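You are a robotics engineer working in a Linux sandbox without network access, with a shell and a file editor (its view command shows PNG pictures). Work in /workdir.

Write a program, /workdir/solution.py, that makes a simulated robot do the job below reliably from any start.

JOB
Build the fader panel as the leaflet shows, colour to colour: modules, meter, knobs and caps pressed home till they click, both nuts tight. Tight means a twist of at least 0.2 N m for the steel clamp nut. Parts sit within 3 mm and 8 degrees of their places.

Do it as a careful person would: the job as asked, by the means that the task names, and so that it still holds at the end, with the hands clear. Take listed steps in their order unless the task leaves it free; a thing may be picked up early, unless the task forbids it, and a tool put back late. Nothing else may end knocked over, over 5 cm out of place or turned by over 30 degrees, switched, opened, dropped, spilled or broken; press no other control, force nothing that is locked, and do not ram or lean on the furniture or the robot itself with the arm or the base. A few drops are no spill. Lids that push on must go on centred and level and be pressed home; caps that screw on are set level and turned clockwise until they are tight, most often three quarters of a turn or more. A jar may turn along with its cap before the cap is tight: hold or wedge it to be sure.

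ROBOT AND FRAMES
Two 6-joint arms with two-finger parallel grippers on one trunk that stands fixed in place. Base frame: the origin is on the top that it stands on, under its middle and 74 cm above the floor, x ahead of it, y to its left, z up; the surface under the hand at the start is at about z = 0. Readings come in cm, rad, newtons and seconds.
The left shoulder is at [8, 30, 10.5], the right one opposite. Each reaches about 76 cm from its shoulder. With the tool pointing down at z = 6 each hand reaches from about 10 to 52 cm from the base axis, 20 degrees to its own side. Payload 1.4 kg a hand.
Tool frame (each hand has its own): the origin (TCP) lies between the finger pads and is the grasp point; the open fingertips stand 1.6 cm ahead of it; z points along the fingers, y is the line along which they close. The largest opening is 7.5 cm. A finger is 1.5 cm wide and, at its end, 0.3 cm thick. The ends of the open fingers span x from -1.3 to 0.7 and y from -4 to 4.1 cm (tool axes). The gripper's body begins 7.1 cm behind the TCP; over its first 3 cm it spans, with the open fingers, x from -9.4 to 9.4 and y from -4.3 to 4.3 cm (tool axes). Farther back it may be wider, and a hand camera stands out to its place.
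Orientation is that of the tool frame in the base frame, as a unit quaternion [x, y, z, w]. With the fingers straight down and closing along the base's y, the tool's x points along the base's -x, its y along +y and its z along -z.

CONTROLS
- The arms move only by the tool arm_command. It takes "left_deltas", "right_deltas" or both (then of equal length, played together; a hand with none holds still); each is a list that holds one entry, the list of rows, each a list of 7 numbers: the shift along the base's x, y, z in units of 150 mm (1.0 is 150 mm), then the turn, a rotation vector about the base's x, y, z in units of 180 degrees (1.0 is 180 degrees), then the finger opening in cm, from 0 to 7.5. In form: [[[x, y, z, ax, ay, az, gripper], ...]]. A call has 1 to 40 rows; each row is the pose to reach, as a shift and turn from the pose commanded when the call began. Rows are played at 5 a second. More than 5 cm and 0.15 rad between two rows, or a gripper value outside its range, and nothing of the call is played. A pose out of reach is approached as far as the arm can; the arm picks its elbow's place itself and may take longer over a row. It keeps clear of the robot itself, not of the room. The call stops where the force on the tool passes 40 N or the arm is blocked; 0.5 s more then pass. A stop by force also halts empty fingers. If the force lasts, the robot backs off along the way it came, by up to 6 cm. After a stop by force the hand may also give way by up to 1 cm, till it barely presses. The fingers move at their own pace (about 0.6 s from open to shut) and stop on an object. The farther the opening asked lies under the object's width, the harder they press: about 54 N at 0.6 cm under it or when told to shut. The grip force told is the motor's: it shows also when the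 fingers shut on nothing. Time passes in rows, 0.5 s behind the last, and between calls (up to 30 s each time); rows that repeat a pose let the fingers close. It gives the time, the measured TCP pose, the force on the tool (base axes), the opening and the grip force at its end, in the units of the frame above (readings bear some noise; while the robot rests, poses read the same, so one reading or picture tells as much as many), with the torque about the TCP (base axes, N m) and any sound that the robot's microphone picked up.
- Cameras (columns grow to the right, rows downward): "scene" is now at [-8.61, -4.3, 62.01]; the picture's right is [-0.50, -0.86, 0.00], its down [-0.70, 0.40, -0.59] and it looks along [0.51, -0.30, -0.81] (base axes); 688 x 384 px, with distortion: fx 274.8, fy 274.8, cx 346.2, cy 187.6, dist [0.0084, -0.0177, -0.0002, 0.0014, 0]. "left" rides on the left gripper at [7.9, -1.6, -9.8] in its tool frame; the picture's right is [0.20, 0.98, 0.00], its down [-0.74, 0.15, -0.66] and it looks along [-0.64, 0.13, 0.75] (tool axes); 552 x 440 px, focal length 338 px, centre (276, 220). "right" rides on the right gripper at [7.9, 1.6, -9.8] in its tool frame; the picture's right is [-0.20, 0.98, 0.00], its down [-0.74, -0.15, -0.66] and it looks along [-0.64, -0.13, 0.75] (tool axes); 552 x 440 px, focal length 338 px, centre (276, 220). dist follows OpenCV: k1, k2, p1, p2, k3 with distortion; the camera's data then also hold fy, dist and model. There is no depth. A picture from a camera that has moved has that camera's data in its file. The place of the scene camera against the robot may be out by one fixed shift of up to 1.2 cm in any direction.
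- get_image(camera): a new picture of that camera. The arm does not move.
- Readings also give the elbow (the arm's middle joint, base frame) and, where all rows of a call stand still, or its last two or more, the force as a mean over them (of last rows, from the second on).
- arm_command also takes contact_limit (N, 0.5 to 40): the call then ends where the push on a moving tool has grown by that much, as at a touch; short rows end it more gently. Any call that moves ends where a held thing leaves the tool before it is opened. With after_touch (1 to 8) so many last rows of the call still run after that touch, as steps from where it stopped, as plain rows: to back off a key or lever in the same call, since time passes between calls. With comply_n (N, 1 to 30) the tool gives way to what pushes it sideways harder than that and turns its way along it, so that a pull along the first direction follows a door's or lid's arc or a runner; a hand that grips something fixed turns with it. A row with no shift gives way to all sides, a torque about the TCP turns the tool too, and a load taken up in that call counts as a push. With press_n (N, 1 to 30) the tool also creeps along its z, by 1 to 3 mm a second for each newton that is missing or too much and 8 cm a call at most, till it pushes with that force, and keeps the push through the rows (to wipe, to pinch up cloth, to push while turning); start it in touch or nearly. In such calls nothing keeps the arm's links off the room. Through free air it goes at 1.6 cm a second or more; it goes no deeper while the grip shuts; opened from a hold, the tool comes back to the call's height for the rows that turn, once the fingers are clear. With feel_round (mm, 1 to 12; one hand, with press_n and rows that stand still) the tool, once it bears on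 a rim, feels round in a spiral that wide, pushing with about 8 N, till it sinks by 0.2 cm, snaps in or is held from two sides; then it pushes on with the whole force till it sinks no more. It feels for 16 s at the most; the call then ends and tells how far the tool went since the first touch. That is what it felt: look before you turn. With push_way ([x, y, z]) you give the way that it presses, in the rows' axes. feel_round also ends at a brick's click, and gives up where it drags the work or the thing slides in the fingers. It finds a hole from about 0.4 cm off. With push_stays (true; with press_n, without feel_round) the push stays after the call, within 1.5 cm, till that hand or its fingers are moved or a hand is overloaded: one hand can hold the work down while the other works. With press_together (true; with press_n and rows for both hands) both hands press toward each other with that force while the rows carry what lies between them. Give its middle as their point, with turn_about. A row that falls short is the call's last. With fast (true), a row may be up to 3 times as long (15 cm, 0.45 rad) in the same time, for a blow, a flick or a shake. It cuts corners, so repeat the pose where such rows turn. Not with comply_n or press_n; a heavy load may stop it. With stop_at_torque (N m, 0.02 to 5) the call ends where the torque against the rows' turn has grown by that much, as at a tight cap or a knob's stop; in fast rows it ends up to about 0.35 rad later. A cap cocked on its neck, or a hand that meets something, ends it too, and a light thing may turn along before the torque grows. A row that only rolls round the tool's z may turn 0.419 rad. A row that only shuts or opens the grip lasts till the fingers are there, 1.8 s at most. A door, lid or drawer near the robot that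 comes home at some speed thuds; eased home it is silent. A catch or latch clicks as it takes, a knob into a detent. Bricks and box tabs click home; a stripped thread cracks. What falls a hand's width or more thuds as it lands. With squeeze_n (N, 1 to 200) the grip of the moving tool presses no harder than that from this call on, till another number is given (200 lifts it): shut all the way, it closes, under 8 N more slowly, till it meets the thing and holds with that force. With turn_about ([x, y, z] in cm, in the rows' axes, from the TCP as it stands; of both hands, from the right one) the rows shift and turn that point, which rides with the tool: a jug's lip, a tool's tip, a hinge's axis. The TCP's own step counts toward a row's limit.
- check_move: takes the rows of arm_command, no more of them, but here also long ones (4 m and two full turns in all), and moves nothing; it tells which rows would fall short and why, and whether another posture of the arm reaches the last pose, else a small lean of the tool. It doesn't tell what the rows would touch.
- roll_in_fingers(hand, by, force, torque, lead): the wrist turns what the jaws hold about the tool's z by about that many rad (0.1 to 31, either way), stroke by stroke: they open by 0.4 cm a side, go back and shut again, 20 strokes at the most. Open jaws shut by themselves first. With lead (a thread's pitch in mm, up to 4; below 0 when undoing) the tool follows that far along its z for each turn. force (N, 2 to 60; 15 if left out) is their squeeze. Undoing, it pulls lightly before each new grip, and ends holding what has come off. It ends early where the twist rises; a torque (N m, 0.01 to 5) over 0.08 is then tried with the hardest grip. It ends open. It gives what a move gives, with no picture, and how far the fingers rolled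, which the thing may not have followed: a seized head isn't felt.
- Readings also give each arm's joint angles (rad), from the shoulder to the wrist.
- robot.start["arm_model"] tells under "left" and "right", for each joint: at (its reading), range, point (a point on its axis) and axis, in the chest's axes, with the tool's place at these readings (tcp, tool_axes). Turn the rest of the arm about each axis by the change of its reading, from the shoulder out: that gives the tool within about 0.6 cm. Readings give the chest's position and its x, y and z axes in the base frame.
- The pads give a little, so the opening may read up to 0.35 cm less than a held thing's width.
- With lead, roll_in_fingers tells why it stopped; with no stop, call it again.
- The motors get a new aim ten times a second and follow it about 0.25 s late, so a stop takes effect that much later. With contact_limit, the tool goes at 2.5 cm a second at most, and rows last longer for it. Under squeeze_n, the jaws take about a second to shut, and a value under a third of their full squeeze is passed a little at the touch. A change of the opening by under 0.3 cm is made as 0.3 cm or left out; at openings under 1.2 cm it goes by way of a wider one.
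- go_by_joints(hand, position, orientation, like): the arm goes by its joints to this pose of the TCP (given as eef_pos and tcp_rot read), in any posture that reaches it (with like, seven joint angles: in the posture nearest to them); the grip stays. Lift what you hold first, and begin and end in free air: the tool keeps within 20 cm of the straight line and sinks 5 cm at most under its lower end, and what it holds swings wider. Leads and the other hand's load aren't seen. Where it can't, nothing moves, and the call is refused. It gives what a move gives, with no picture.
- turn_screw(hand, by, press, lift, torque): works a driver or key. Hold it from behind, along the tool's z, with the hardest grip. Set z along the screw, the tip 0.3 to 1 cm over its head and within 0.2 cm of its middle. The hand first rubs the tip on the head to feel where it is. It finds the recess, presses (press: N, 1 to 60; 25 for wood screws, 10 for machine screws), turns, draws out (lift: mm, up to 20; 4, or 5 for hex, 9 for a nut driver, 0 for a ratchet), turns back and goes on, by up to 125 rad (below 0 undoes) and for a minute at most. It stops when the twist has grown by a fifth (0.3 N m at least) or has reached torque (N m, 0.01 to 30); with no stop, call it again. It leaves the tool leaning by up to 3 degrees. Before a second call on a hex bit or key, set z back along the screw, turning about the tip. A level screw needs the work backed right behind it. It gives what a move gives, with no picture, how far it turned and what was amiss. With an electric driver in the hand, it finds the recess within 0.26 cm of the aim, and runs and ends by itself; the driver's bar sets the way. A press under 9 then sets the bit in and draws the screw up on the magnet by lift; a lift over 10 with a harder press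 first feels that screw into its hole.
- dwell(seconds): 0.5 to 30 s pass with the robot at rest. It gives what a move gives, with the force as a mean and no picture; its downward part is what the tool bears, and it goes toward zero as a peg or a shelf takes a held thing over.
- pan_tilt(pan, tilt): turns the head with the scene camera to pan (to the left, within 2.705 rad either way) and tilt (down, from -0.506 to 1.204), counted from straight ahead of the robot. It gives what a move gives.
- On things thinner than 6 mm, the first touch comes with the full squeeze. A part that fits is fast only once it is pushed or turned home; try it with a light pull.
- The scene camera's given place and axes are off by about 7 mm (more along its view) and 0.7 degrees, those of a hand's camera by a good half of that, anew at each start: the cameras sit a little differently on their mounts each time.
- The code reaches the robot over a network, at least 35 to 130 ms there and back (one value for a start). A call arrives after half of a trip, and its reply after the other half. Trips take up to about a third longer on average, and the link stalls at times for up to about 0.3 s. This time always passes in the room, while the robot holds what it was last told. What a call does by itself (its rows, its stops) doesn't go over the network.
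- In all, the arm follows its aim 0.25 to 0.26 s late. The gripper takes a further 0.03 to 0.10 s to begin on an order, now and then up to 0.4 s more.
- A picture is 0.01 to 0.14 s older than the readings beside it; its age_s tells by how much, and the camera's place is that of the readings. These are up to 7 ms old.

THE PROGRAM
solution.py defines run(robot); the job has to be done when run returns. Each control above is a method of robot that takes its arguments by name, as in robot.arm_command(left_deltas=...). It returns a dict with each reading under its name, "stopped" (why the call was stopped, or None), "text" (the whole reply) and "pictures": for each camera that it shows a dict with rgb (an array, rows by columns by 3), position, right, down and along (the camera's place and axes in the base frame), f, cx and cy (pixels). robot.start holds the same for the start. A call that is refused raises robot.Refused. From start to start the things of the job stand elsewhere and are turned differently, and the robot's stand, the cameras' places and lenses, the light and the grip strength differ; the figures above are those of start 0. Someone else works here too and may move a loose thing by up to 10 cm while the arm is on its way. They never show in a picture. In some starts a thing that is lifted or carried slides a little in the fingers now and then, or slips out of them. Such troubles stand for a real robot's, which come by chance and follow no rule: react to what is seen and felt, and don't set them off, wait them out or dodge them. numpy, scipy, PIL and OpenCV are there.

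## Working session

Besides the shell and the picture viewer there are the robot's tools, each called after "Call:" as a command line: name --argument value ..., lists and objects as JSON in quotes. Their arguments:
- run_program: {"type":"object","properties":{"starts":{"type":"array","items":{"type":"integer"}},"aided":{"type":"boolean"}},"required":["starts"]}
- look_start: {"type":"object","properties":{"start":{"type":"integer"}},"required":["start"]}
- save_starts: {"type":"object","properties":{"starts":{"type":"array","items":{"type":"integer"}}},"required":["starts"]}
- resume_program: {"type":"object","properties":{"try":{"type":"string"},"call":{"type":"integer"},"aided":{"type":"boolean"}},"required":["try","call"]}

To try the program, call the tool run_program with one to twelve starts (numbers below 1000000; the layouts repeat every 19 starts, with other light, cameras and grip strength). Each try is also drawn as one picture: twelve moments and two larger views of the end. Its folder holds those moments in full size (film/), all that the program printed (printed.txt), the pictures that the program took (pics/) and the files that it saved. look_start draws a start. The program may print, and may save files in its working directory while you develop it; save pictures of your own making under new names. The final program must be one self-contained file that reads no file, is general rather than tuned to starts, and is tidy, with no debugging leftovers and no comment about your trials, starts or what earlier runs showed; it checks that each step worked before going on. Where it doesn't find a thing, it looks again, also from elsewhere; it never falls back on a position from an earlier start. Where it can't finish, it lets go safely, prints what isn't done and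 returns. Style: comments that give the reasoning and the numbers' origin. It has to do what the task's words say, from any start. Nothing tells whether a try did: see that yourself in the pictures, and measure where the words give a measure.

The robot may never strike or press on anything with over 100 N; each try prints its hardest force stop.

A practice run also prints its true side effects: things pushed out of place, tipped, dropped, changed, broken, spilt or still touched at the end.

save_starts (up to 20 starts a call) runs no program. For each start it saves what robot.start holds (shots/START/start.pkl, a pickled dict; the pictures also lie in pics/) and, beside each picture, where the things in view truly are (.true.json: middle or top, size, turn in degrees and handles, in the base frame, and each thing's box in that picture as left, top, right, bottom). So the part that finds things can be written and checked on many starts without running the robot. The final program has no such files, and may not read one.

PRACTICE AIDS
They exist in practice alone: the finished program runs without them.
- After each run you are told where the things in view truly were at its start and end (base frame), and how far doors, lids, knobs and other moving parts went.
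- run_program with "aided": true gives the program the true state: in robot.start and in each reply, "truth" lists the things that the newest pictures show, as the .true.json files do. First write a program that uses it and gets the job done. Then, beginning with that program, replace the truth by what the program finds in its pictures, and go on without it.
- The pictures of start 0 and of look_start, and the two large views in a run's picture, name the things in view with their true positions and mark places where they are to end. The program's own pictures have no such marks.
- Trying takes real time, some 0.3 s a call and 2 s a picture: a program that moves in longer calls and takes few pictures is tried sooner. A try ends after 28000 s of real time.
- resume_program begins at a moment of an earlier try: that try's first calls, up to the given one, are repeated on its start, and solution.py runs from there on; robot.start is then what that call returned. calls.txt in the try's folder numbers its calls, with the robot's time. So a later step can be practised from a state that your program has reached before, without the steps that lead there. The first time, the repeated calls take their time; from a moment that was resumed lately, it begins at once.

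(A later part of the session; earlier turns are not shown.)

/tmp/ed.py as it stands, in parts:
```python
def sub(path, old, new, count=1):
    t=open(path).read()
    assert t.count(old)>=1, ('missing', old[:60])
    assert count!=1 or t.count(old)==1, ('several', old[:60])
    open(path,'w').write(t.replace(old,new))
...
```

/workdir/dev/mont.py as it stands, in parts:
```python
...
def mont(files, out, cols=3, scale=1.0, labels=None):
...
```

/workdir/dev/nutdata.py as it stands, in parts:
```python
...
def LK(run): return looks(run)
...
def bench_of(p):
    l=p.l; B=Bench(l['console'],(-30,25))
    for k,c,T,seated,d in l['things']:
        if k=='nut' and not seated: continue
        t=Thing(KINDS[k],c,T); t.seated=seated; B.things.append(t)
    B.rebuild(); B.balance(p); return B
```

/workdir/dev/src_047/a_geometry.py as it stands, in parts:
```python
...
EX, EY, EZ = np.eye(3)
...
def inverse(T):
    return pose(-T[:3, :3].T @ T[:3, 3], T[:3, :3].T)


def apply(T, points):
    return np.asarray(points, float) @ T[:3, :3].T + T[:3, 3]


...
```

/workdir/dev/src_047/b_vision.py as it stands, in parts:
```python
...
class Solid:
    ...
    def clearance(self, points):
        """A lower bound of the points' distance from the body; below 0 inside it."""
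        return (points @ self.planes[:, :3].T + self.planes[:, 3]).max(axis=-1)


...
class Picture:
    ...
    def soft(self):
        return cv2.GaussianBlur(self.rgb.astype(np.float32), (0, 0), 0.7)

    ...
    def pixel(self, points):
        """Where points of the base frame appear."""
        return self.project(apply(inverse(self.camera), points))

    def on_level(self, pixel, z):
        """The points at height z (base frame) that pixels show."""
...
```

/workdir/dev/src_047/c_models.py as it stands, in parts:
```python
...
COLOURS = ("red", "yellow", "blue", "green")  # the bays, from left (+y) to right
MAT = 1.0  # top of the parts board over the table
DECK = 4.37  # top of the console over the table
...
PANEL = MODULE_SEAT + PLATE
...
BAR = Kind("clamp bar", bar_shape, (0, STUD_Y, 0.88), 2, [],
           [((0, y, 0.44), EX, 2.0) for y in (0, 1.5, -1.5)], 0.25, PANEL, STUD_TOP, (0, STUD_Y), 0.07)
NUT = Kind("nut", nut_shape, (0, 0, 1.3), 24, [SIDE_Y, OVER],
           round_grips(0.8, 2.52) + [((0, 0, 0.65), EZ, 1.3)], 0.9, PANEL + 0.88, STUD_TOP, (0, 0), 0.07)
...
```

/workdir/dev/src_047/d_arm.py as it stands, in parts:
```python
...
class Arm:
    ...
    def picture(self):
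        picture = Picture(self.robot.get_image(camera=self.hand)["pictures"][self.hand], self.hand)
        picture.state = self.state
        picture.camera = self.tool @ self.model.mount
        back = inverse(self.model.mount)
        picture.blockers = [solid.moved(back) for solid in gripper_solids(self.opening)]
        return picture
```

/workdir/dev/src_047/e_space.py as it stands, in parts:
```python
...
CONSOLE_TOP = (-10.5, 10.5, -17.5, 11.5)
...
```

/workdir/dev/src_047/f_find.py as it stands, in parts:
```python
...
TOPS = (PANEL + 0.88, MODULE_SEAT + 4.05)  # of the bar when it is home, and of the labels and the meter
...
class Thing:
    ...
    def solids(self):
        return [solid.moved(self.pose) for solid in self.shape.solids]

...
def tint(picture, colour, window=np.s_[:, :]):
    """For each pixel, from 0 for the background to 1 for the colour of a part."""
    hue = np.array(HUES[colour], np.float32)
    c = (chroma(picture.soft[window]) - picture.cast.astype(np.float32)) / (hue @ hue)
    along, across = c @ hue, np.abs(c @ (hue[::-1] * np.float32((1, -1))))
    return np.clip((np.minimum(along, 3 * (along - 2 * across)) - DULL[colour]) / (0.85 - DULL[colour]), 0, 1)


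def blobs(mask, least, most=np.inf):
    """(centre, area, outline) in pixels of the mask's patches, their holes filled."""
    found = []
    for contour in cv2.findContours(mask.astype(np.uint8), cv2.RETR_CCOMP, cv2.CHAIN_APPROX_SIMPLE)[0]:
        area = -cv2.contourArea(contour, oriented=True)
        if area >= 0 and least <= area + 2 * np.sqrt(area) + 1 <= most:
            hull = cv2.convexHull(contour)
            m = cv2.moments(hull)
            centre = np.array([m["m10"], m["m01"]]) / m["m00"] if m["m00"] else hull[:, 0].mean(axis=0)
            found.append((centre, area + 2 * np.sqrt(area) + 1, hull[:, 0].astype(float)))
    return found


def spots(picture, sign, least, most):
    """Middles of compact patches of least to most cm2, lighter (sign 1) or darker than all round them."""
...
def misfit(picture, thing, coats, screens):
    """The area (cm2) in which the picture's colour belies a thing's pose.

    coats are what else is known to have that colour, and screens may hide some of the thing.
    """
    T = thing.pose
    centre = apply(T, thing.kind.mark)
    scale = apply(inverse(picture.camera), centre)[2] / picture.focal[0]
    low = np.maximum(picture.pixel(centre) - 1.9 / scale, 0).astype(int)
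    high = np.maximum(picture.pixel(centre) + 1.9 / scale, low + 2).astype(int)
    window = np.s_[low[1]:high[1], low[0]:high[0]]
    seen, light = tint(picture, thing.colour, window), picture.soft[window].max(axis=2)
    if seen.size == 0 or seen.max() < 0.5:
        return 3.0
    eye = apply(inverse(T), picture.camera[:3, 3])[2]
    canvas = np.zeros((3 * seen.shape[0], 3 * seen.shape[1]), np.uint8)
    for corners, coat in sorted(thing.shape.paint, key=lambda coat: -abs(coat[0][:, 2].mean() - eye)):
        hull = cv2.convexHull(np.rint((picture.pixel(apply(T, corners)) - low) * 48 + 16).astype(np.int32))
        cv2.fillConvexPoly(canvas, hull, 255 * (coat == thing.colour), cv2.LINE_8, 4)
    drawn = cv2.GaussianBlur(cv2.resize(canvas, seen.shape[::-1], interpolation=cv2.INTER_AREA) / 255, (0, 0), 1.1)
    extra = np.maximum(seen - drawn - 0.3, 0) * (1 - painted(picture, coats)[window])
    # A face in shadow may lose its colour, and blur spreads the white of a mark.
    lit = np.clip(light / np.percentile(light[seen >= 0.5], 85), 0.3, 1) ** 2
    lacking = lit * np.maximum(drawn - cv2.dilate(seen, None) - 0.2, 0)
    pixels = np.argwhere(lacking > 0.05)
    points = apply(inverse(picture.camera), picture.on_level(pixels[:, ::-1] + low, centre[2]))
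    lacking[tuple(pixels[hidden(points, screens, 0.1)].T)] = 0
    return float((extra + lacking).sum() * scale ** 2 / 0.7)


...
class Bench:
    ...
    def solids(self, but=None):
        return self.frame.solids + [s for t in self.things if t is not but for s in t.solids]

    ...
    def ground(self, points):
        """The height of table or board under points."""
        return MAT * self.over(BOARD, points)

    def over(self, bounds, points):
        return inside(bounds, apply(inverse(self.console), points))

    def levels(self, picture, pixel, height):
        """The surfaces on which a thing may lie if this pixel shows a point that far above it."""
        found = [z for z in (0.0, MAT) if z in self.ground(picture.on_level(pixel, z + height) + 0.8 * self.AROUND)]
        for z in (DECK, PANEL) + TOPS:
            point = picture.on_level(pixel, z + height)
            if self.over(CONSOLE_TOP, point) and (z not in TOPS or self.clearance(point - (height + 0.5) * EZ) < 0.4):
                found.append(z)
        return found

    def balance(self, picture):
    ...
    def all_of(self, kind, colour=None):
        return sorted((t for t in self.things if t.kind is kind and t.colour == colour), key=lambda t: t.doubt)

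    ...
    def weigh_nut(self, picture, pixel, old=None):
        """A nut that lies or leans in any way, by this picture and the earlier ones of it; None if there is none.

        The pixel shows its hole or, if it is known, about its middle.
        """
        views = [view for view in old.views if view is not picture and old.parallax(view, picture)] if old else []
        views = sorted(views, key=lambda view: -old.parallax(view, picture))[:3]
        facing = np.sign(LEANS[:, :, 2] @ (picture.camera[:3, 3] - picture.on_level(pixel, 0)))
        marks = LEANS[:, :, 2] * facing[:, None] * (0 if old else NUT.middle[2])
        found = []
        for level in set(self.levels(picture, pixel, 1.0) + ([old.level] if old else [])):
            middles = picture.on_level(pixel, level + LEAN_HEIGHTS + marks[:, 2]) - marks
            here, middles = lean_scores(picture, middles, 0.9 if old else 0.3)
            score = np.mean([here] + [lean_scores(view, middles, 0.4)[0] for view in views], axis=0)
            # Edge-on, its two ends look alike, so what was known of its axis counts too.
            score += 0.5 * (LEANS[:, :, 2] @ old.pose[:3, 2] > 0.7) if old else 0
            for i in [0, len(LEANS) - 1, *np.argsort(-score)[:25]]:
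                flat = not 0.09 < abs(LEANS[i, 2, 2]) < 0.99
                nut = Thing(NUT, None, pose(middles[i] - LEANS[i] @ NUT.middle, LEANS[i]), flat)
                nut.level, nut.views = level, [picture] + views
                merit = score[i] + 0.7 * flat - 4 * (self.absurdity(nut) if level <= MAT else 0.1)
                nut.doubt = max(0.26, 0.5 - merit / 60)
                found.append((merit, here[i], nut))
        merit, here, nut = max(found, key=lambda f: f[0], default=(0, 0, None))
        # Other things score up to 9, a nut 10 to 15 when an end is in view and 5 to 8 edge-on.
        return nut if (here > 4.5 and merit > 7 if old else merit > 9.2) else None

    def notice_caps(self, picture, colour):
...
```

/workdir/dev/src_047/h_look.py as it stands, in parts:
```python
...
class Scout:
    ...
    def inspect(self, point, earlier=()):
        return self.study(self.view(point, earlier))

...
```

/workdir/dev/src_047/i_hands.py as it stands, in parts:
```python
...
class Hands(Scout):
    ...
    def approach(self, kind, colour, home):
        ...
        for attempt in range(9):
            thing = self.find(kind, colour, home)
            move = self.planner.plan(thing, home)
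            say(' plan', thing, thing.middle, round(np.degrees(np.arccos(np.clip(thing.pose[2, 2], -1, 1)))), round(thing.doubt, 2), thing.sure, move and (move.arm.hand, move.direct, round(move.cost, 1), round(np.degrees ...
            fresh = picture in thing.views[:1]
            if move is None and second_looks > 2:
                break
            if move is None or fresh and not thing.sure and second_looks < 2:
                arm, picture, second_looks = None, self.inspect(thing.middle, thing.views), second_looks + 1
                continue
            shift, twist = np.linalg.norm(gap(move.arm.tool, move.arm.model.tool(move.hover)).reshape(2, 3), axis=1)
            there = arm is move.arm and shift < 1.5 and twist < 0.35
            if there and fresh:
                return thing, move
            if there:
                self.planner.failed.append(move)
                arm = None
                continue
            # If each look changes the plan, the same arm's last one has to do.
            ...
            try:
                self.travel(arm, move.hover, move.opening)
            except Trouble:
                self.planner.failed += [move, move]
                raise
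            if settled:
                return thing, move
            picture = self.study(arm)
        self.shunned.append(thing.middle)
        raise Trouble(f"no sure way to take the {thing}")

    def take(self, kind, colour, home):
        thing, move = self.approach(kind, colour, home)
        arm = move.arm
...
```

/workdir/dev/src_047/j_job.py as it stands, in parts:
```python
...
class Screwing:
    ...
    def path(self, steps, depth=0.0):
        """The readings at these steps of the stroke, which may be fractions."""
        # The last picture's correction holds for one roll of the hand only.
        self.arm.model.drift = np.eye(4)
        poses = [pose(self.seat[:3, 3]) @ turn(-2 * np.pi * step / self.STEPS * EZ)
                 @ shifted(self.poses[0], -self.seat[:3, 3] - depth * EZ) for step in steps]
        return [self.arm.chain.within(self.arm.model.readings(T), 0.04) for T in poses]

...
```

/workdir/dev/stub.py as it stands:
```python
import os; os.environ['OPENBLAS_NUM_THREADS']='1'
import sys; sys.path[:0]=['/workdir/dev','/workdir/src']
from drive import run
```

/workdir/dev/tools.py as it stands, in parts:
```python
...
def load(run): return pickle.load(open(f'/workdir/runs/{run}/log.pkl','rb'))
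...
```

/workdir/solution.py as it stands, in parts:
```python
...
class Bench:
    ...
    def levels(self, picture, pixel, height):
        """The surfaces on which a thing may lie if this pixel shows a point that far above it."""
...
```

View /workdir/view/a.png

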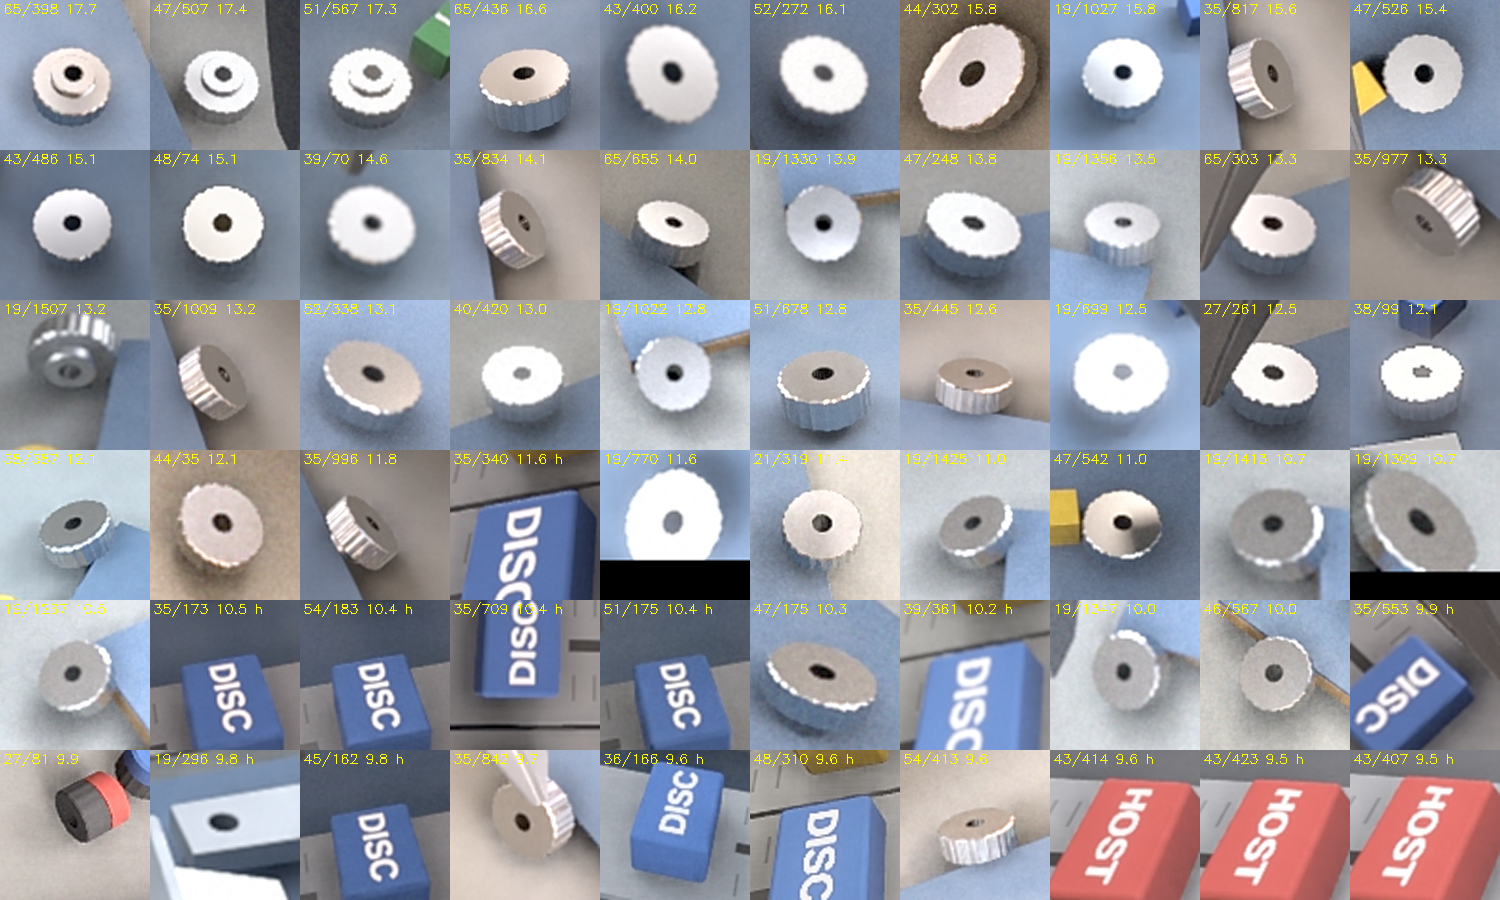

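```bash
cd /workdir/dev; cat > t_nutfp3.py <<'E'
from nutdata import *
R=pickle.load(open('/tmp/nutfp.pkl','rb'))
F=[r for r in R if r['known']>=1.3 and r['clear']>0.2 and r['other']>1.9]
A=sorted([r for r in F if 5.5<r['merit']<9.3 and r['plain']],key=lambda r:-r['merit']); H=sorted([r for r in F if r['merit']>7 and not r['plain']],key=lambda r:-r['merit'])
print(len(A),len(H)); ims=[];lab=[]
for r in A[:60]+H[::max(1,len(H)//24)][:24]:
    l=LK(r['run'])[r['n']]; p=picture(r['run'],r['n'],l); u,v=map(int,r['px']); h=int(338/r['d']*2.6)
    im=cv2.copyMakeBorder(p.rgb[...,::-1],h,h,h,h,0)[v:v+2*h,u:u+2*h]; im=np.clip((im/max(120,np.percentile(im,99)))**.7*255,0,255).astype(np.uint8)
    ims.append(cv2.resize(cv2.rotate(im,cv2.ROTATE_180),(130,130),interpolation=cv2.INTER_CUBIC)); lab.append(f"{r['run'][9:]}/{r['n']} {r['merit']:.1f}{'' if r['plain'] else 'h'}")
mont(ims,'/workdir/view/a.png',12,1,lab)
E
python t_nutfp3.py
```

```text
87 178
```

View /workdir/view/a.png

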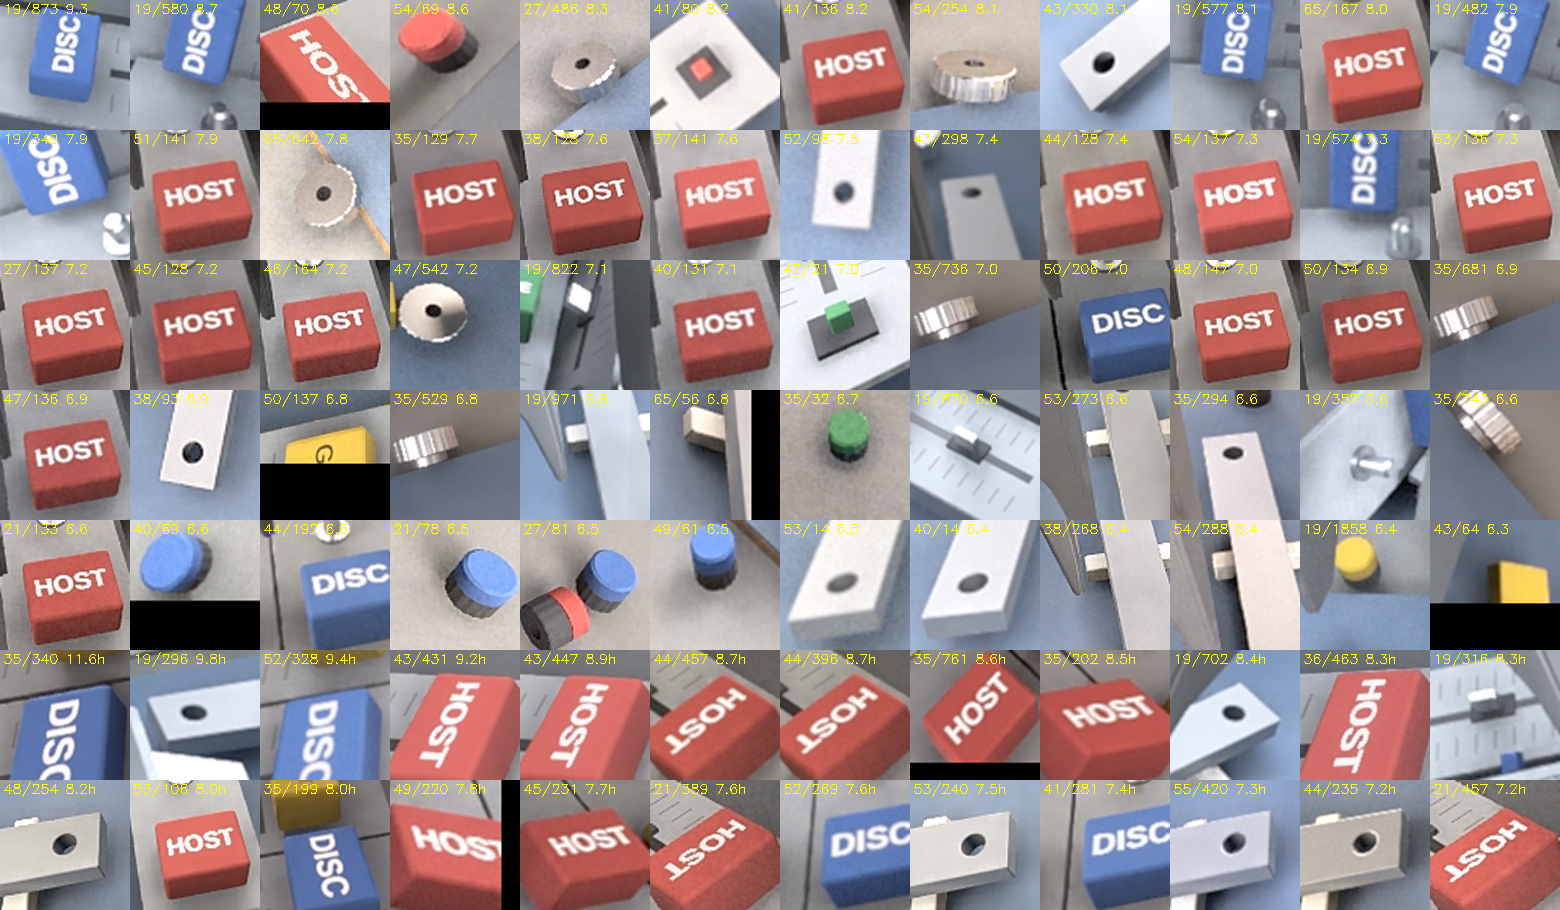

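```bash
cd /workdir/dev; grep -n "limit" ../src/c_models.py; cat > t_nutfp4.py <<'E'
from nutdata import *
R=pickle.load(open('/tmp/nutfp.pkl','rb')); out=[]
key=None
for r in R:
    if r['merit']<5.5: continue
    if key!=(r['run'],r['n']):
        key=(r['run'],r['n']); l=LK(r['run'])[r['n']]; p=picture(r['run'],r['n'],l); p.l=l; B=bench_of(p)
    mid=apply(r['T'],NUT.middle); c=p.pixel(mid); h=0.75*p.focal[0]/np.linalg.norm(mid-p.camera[:3,3])
    lo=np.maximum(c-h,0).astype(int); hi=np.maximum(c+h,lo+2).astype(int); w=np.s_[lo[1]:hi[1],lo[0]:hi[0]]
    if p.soft[w].size==0: continue
    r['share']=max((tint(p,k,w)>0.5).mean() for k in COLOURS)
    r['bare']=min(s.clearance(mid) for s in B.solids()+B.blocks); out.append(r)
pickle.dump(out,open('/tmp/nutfp4.pkl','wb'))
b=[0,.02,.05,.1,.15,.2,.3,.5,1.01]; print(b)
print('known',np.histogram([r['share'] for r in out if r['known']<1.3],b)[0]); print('rest',np.histogram([r['share'] for r in out if r['known']>=1.3 and r['clear']>0.2],b)[0])
A=sorted([r for r in out if r['known']>=1.3 and r['share']<0.15 and r['bare']>1.0 and r['merit']<9.3],key=lambda r:-r['merit'])
C=sorted([r for r in out if r['known']>=1.3 and r['share']<0.15 and r['bare']<=1.0 and r['clear']>0.2],key=lambda r:-r['merit'])
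K=[r for r in out if r['known']<1.3 and r['share']>0.1]
print(len(A),len(C),len(K)); ims=[];lab=[]
for tag,S in (('',A[:36]),('c',C[:24]),('k',K[:12])):
  for r in S:
    l=LK(r['run'])[r['n']]; p=picture(r['run'],r['n'],l); u,v=map(int,r['px']); h=int(338/r['d']*2.6)
    im=cv2.copyMakeBorder(p.rgb[...,::-1],h,h,h,h,0)[v:v+2*h,u:u+2*h]; im=np.clip((im/max(120,np.percentile(im,99)))**.7*255,0,255).astype(np.uint8)
    ims.append(cv2.resize(cv2.rotate(im,cv2.ROTATE_180),(120,120),interpolation=cv2.INTER_CUBIC)); lab.append(f"{tag}{r['run'][9:]}/{r['n']} {r['merit']:.1f}")
mont(ims,'/workdir/view/a.png',12,1,lab)
E
python t_nutfp4.py
```

```text
201:        self.limit = 0.55 if self.small else 0.4  # of the doubt with which it is still taken for found
[0, 0.02, 0.05, 0.1, 0.15, 0.2, 0.3, 0.5, 1.01]
known [208   6   1   0   0   0   0   0]
rest [226   3   5   4   4  10  70 353]
79 112 0
```

View /workdir/view/a.png

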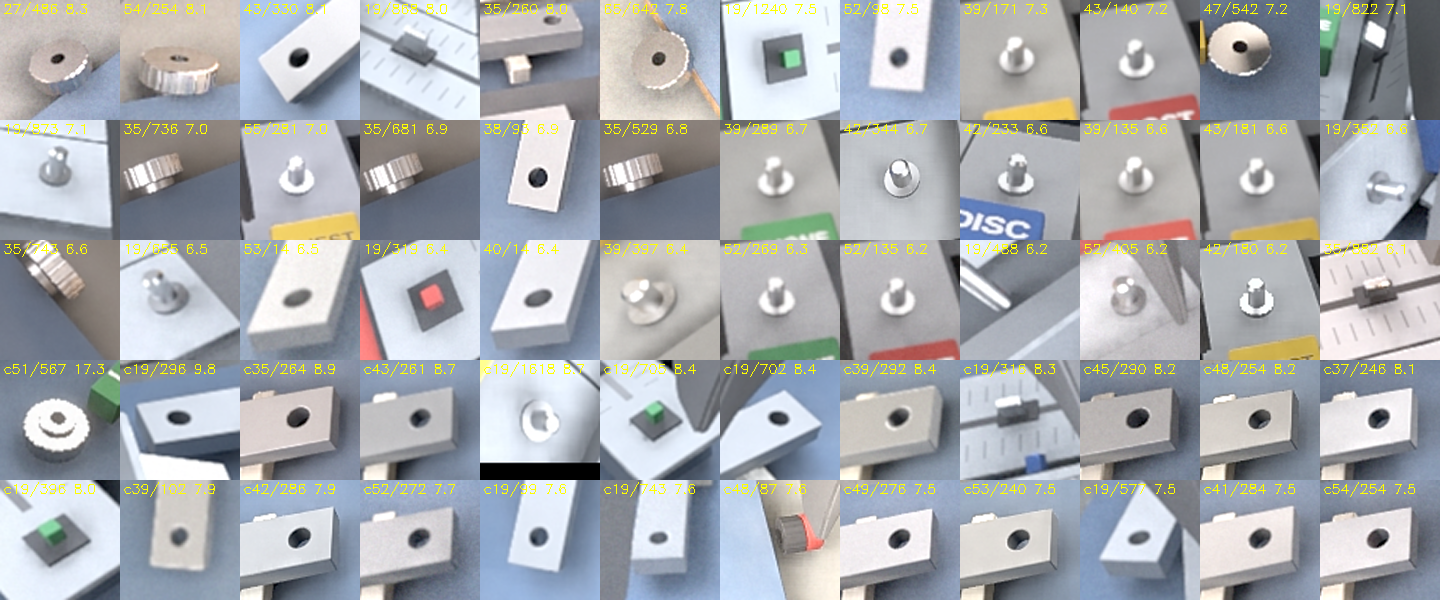

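```bash
cd /workdir; cat dev/ed.py; python - <<'E'
import sys; sys.path.insert(0,'dev')
from ed import sub
f='src/f_find.py'
sub(f,'''def blobs(mask, least''','''def round_about(picture, point, reach):
    """The window of the picture that reaches so far (cm) round a point; it may be empty."""
    pixel, half = picture.pixel(point), reach * picture.focal[0] / apply(inverse(picture.camera), point)[2]
    low = np.maximum(pixel - half, 0).astype(int)
    high = np.maximum(pixel + half, low + 2).astype(int)
    return np.s_[low[1]:high[1], low[0]:high[0]]


def colourful(picture, point):
    """Whether a part's colour shows round a point. It fills under a tenth of that much of a nut."""
    tints = [tint(picture, colour, round_about(picture, point, 0.75)) for colour in COLOURS]
    return any((share > 0.5).sum() > 0.17 * share.size for share in tints)


def blobs(mask, least''')
sub(f,'''    low = np.maximum(picture.pixel(centre) - 1.9 / scale, 0).astype(int)
    high = np.maximum(picture.pixel(centre) + 1.9 / scale, low + 2).astype(int)
    window = np.s_[low[1]:high[1], low[0]:high[0]]
''','''    window = round_about(picture, centre, 1.9)
    low = np.array([window[1].start, window[0].start])
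''')
sub(f,'''        found = [z for z in (0.0, MAT) if z in self.ground(picture.on_level(pixel, z + height) + 0.8 * self.AROUND)]
        for z in (DECK, PANEL) + TOPS:
            point = picture.on_level(pixel, z + height)
            if self.over(CONSOLE_TOP, point) and (z not in TOPS or self.clearance(point - (height + 0.5) * EZ) < 0.4):
                found.append(z)
        return found
''','''        found = []
        for z in (0.0, MAT, DECK, PANEL) + TOPS:
            point = picture.on_level(pixel, z + height)
            near = point + 0.8 * self.AROUND
            if z <= MAT:
                there = z in self.ground(near) and not self.over(CONSOLE_TOP, near).all()
            else:
                there = self.over(CONSOLE_TOP, point) and (
                    z not in TOPS or self.clearance(point - (height + 0.5) * EZ) < 0.4)
            found += [z] * bool(there)
        return found
''')
sub(f,'''        # Other things score up to 9, a nut 10 to 15 when an end is in view and 5 to 8 edge-on.
        return nut if (here > 4.5 and merit > 7 if old else merit > 9.2) else None
''','''        if nut is None or colourful(picture, nut.middle):
            return None
        # A nut scores 10 to 15 when an end is in view, and 5 to 8 edge-on or grey on grey. Features of
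        # the panel and the bar's holes score up to 9; but once the bar is in, nothing else beside it passes 6.
        alone = not self.over(CONSOLE_TOP, nut.middle) and any(bar.seated for bar in self.all_of(BAR))
        return nut if (here > 4.5 and merit > 7 - alone if old else merit > (6.5 if alone else 9.2)) else None
''')
f='src/i_hands.py'
sub(f,'''                arm, picture, second_looks = None, self.inspect(thing.middle, thing.views), second_looks + 1
                continue
''','''                arm, picture, second_looks = None, None, second_looks + 1
                with contextlib.suppress(Trouble):
                    picture = self.inspect(thing.middle, thing.views)
                continue
''')
sub(f,'''        self.shunned.append(thing.middle)
        raise''','''        self.shunned.append(thing.middle)
        if not thing.sure and thing in self.bench.things:
            # It may never have been there, and must not keep the search from going on.
            self.bench.things.remove(thing)
        raise''')
E
grep -n "CONSOLE_TOP =" src/*.py; cd dev; python t_b65.py | cut -c1-150
```

```text
def sub(path, old, new, count=1):
    t=open(path).read()
    assert t.count(old)>=1, ('missing', old[:60])
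    assert count!=1 or t.count(old)==1, ('several', old[:60])
    open(path,'w').write(t.replace(old,new))
def between(path, a, b, new):
    t=open(path).read()
    assert t.count(a)==1, ('a', t.count(a), a[:60])
    i=t.index(a); j=t.index(b,i+len(a)) if b else len(t)
    open(path,'w').write(t[:i]+new+t[j:])
src/e_space.py:10:CONSOLE_TOP = (-10.5, 10.5, -17.5, 11.5)
571 [] [[45.9, -44.9, 1.5]]
574 [] [[45.9, -44.9, 1.5]]
579 [([47.0, 35.0, 0.9], 0.38, 0.0, False)] [[45.9, -44.9, 1.5]]
  px [273.68 234.85] [array([276.5, 237.6])] 20.392481084768285
  clear False [ True] [(0.62, 0.0, 1.0), (0.74, 0.0, -1.0)] nut
585 [([47.0, 35.0, 0.9], 0.38, 0.0, False)] [[45.9, -44.9, 1.5]]
591 [([46.8, 35.2, 0.8], 0.36, 0.0, False)] [[45.9, -44.9, 1.5]]
  px [251.14 221.08] [array([252.5, 229.9])] 19.815620888896717
  clear True [ True] [(0.73, 1.0, 1.0), (0.87, 1.0, -1.0), (0.94, 0.0, 1.0)] nut
596 [([46.8, 35.2, 0.8], 0.36, 0.0, False)] []
599 [([46.8, 35.2, 0.8], 0.36, 0.0, False)] []
602 [([46.8, 35.2, 0.8], 0.36, 0.0, False)] [[35.9, -53.8, 1.5]]
606 [([46.8, 35.2, 0.8], 0.36, 0.0, False)] [[45.9, -44.6, 1.5], [35.9, -53.8, 1.5]]
610 [([46.8, 35.2, 0.8], 0.36, 0.0, False)] [[45.9, -44.6, 1.5], [35.9, -53.8, 1.5]]
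613 [([46.8, 35.2, 0.8], 0.36, 0.0, False)] [[35.3, -45.1, 1.5], [46.5, -45.1, 1.5], [45.9, -44.6, 1.5], [35.9, -53.8, 1.5]]
616 [([46.8, 35.2, 0.8], 0.36, 0.0, False)] [[35.3, -45.1, 1.5], [46.5, -45.1, 1.5], [45.9, -44.6, 1.5], [35.9, -53.8, 1.5]]
619 [([46.8, 35.2, 0.8], 0.36, 0.0, False)] [[35.3, -45.1, 1.5], [46.5, -45.1, 1.5], [45.9, -44.6, 1.5], [35.9, -53.8, 1.5]]
622 [([46.8, 35.2, 0.8], 0.36, 0.0, False)] [[35.3, -45.1, 1.5], [46.5, -45.1, 1.5], [45.9, -44.6, 1.5], [35.9, -53.8, 1.5]]
626 [([46.8, 35.2, 0.8], 0.36, 0.0, False)] [[52.6, -27.8, 1.5], [35.3, -45.1, 1.5], [46.5, -45.1, 1.5], [45.9, -44.6, 1.5], [35.9, -53.8, 1.5]]
630 [([46.8, 35.2, 0.8], 0.36, 0.0, False)] [[52.6, -27.8, 1.5], [35.3, -45.1, 1.5], [46.5, -45.1, 1.5], [45.9, -44.6, 1.5], [35.9, -53.8, 1.5]]
634 [([46.8, 35.2, 0.8], 0.36, 0.0, False)] [[9.1, 21.1, 1.5], [19.7, 9.8, 1.5], [52.6, -27.8, 1.5], [35.3, -45.1, 1.5], [46.5, -45.1, 1.5], [45.9, -4
637 [([46.8, 35.2, 0.8], 0.36, 0.0, False)] [[35.3, -45.0, 1.5], [52.8, -26.4, 1.5], [9.1, 21.1, 1.5], [19.7, 9.8, 1.5], [52.6, -27.8, 1.5], [35.3, -4
640 [([46.8, 35.2, 0.8], 0.36, 0.0, False)] [[27.7, -74.9, 1.5], [35.3, -45.0, 1.5], [52.8, -26.4, 1.5], [9.1, 21.1, 1.5], [19.7, 9.8, 1.5], [52.6, -2
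643 [([46.8, 35.2, 0.8], 0.36, 0.0, False)] [[49.9, -45.8, 1.5], [35.2, -45.1, 1.5], [53.0, -74.8, 1.5], [27.7, -74.9, 1.5], [35.3, -45.0, 1.5], [52.8
646 [([46.8, 35.2, 0.8], 0.36, 0.0, False)] [[49.9, -45.8, 1.5], [35.2, -45.1, 1.5], [53.0, -74.8, 1.5], [27.7, -74.9, 1.5], [35.3, -45.0, 1.5], [52.8
649 [([46.8, 35.2, 0.8], 0.36, 0.0, False)] [[49.9, -45.8, 1.5], [35.2, -45.1, 1.5], [53.0, -74.8, 1.5], [27.7, -74.9, 1.5], [35.3, -45.0, 1.5], [52.8
653 [([46.8, 35.2, 0.8], 0.36, 0.0, False)] [[49.9, -45.8, 1.5], [35.2, -45.1, 1.5], [53.0, -74.8, 1.5], [27.7, -74.9, 1.5], [35.3, -45.0, 1.5], [52.8
656 [([46.8, 35.2, 0.8], 0.36, 0.0, False)] [[13.4, -42.3, 1.5], [34.9, -45.0, 1.5], [19.0, -45.7, 1.5], [49.9, -45.8, 1.5], [35.2, -45.1, 1.5], [53.0
659 [([46.8, 35.2, 0.8], 0.36, 0.0, False)] [[-4.6, -3.9, 1.5], [8.2, 22.0, 1.5], [13.4, -42.3, 1.5], [34.9, -45.0, 1.5], [19.0, -45.7, 1.5], [49.9, -
```

```bash
cd /workdir; cat dev/t_reg.py | head -30; cd dev; (timeout 500 python t_reg.py /workdir/dev/src_047 045_start47 > /tmp/r0.txt 2>&1 & timeout 500 python t_reg.py /workdir/src 045_start47 > /tmp/r1.txt 2>&1; wait); tail -5 /tmp/r0.txt | cut -c1-300; tail -5 /tmp/r1.txt | cut -c1-300; diff /tmp/r0.txt /tmp/r1.txt | head -20 | cut -c1-300
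```

```text
"""t_reg.py SRC RUN : replays notice() on all pictures of a run; prints what is known after the survey, and phantoms"""
import sys,os
src,RUN=sys.argv[1:3]
sys.path[:0]=[src]
import j_job
from nutdata import *
import time
assert src in j_job.__file__
L=LK(RUN); B=None; total=0; worst=0; seen=set()
for n in sorted(L):
    l=L[n]
    if l['load'] or not l['things']: continue
    p=picture(RUN,n,l); p.l=l
    N=bench_of(p)
    if B is None: B=N; B.things=[]; B.room=room_solids(B.console,(-25.3,19.3))
    seated=[t for t in N.things if t.seated]
    for s in seated:
        if not any(t.seated and t.kind is s.kind and np.linalg.norm(t.middle-s.middle)<1 for t in B.things):
            B.things=[t for t in B.things if t.seated or not(t.kind is s.kind and t.colour==s.colour and t.kind is not NUT)]+[s]
    B.rebuild()
    t0=time.process_time(); B.notice(p); dt=time.process_time()-t0; total+=dt; worst=max(worst,dt)
    later=[x for m in sorted(L) for x in L[m]['things']]
    for t in B.loose():
        d=min([np.linalg.norm(apply(x[2],t.kind.middle)-t.middle) for x in later if x[0]==t.kind.name and x[1]==t.colour and not x[3] and x[4]<0.3]+[99])
        key=(str(t),tuple((t.middle/3).round()))
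        if d>1.2 and key not in seen: seen.add(key); print(' ',n,'odd',t,t.middle.round(1),round(t.doubt,2),'dist',round(d,1))
print(RUN,src,'cpu',round(total),'worst',round(worst,1))
  996 odd yellow fader cap [ 27.  -11.9   6.1] 0.24 dist 36.1
  1025 odd blue fader cap [ 26.7 -16.    6.1] 0.27 dist 25.4
  1059 odd green fader cap [ 26.9 -20.2   6.2] 0.34 dist 37.9
  1140 odd red keycap [23.1 -7.9  5.8] 0.11 dist 12.7
045_start47 /workdir/dev/src_047 cpu 120 worst 13.1
  996 odd yellow fader cap [ 27.  -11.9   6.1] 0.24 dist 36.1
  1025 odd blue fader cap [ 26.7 -16.    6.1] 0.27 dist 25.4
  1059 odd green fader cap [ 26.9 -20.2   6.2] 0.34 dist 37.9
  1140 odd red keycap [23.1 -7.9  5.8] 0.11 dist 12.7
045_start47 /workdir/src cpu 115 worst 12.9
4d3
<   172 odd yellow fader cap [ 33.6 -13.3   1.7] 0.4 dist 31.9
13c12
< 045_start47 /workdir/dev/src_047 cpu 120 worst 13.1
---
> 045_start47 /workdir/src cpu 115 worst 12.9
```

```bash
cd /workdir; rm -rf dev/src_050; cp -r src dev/src_050
cp dev/stub.py solution.py; df -h /workdir | tail -1
```

```text
/dev/vda        252G  8.2G   73G  11% /
```

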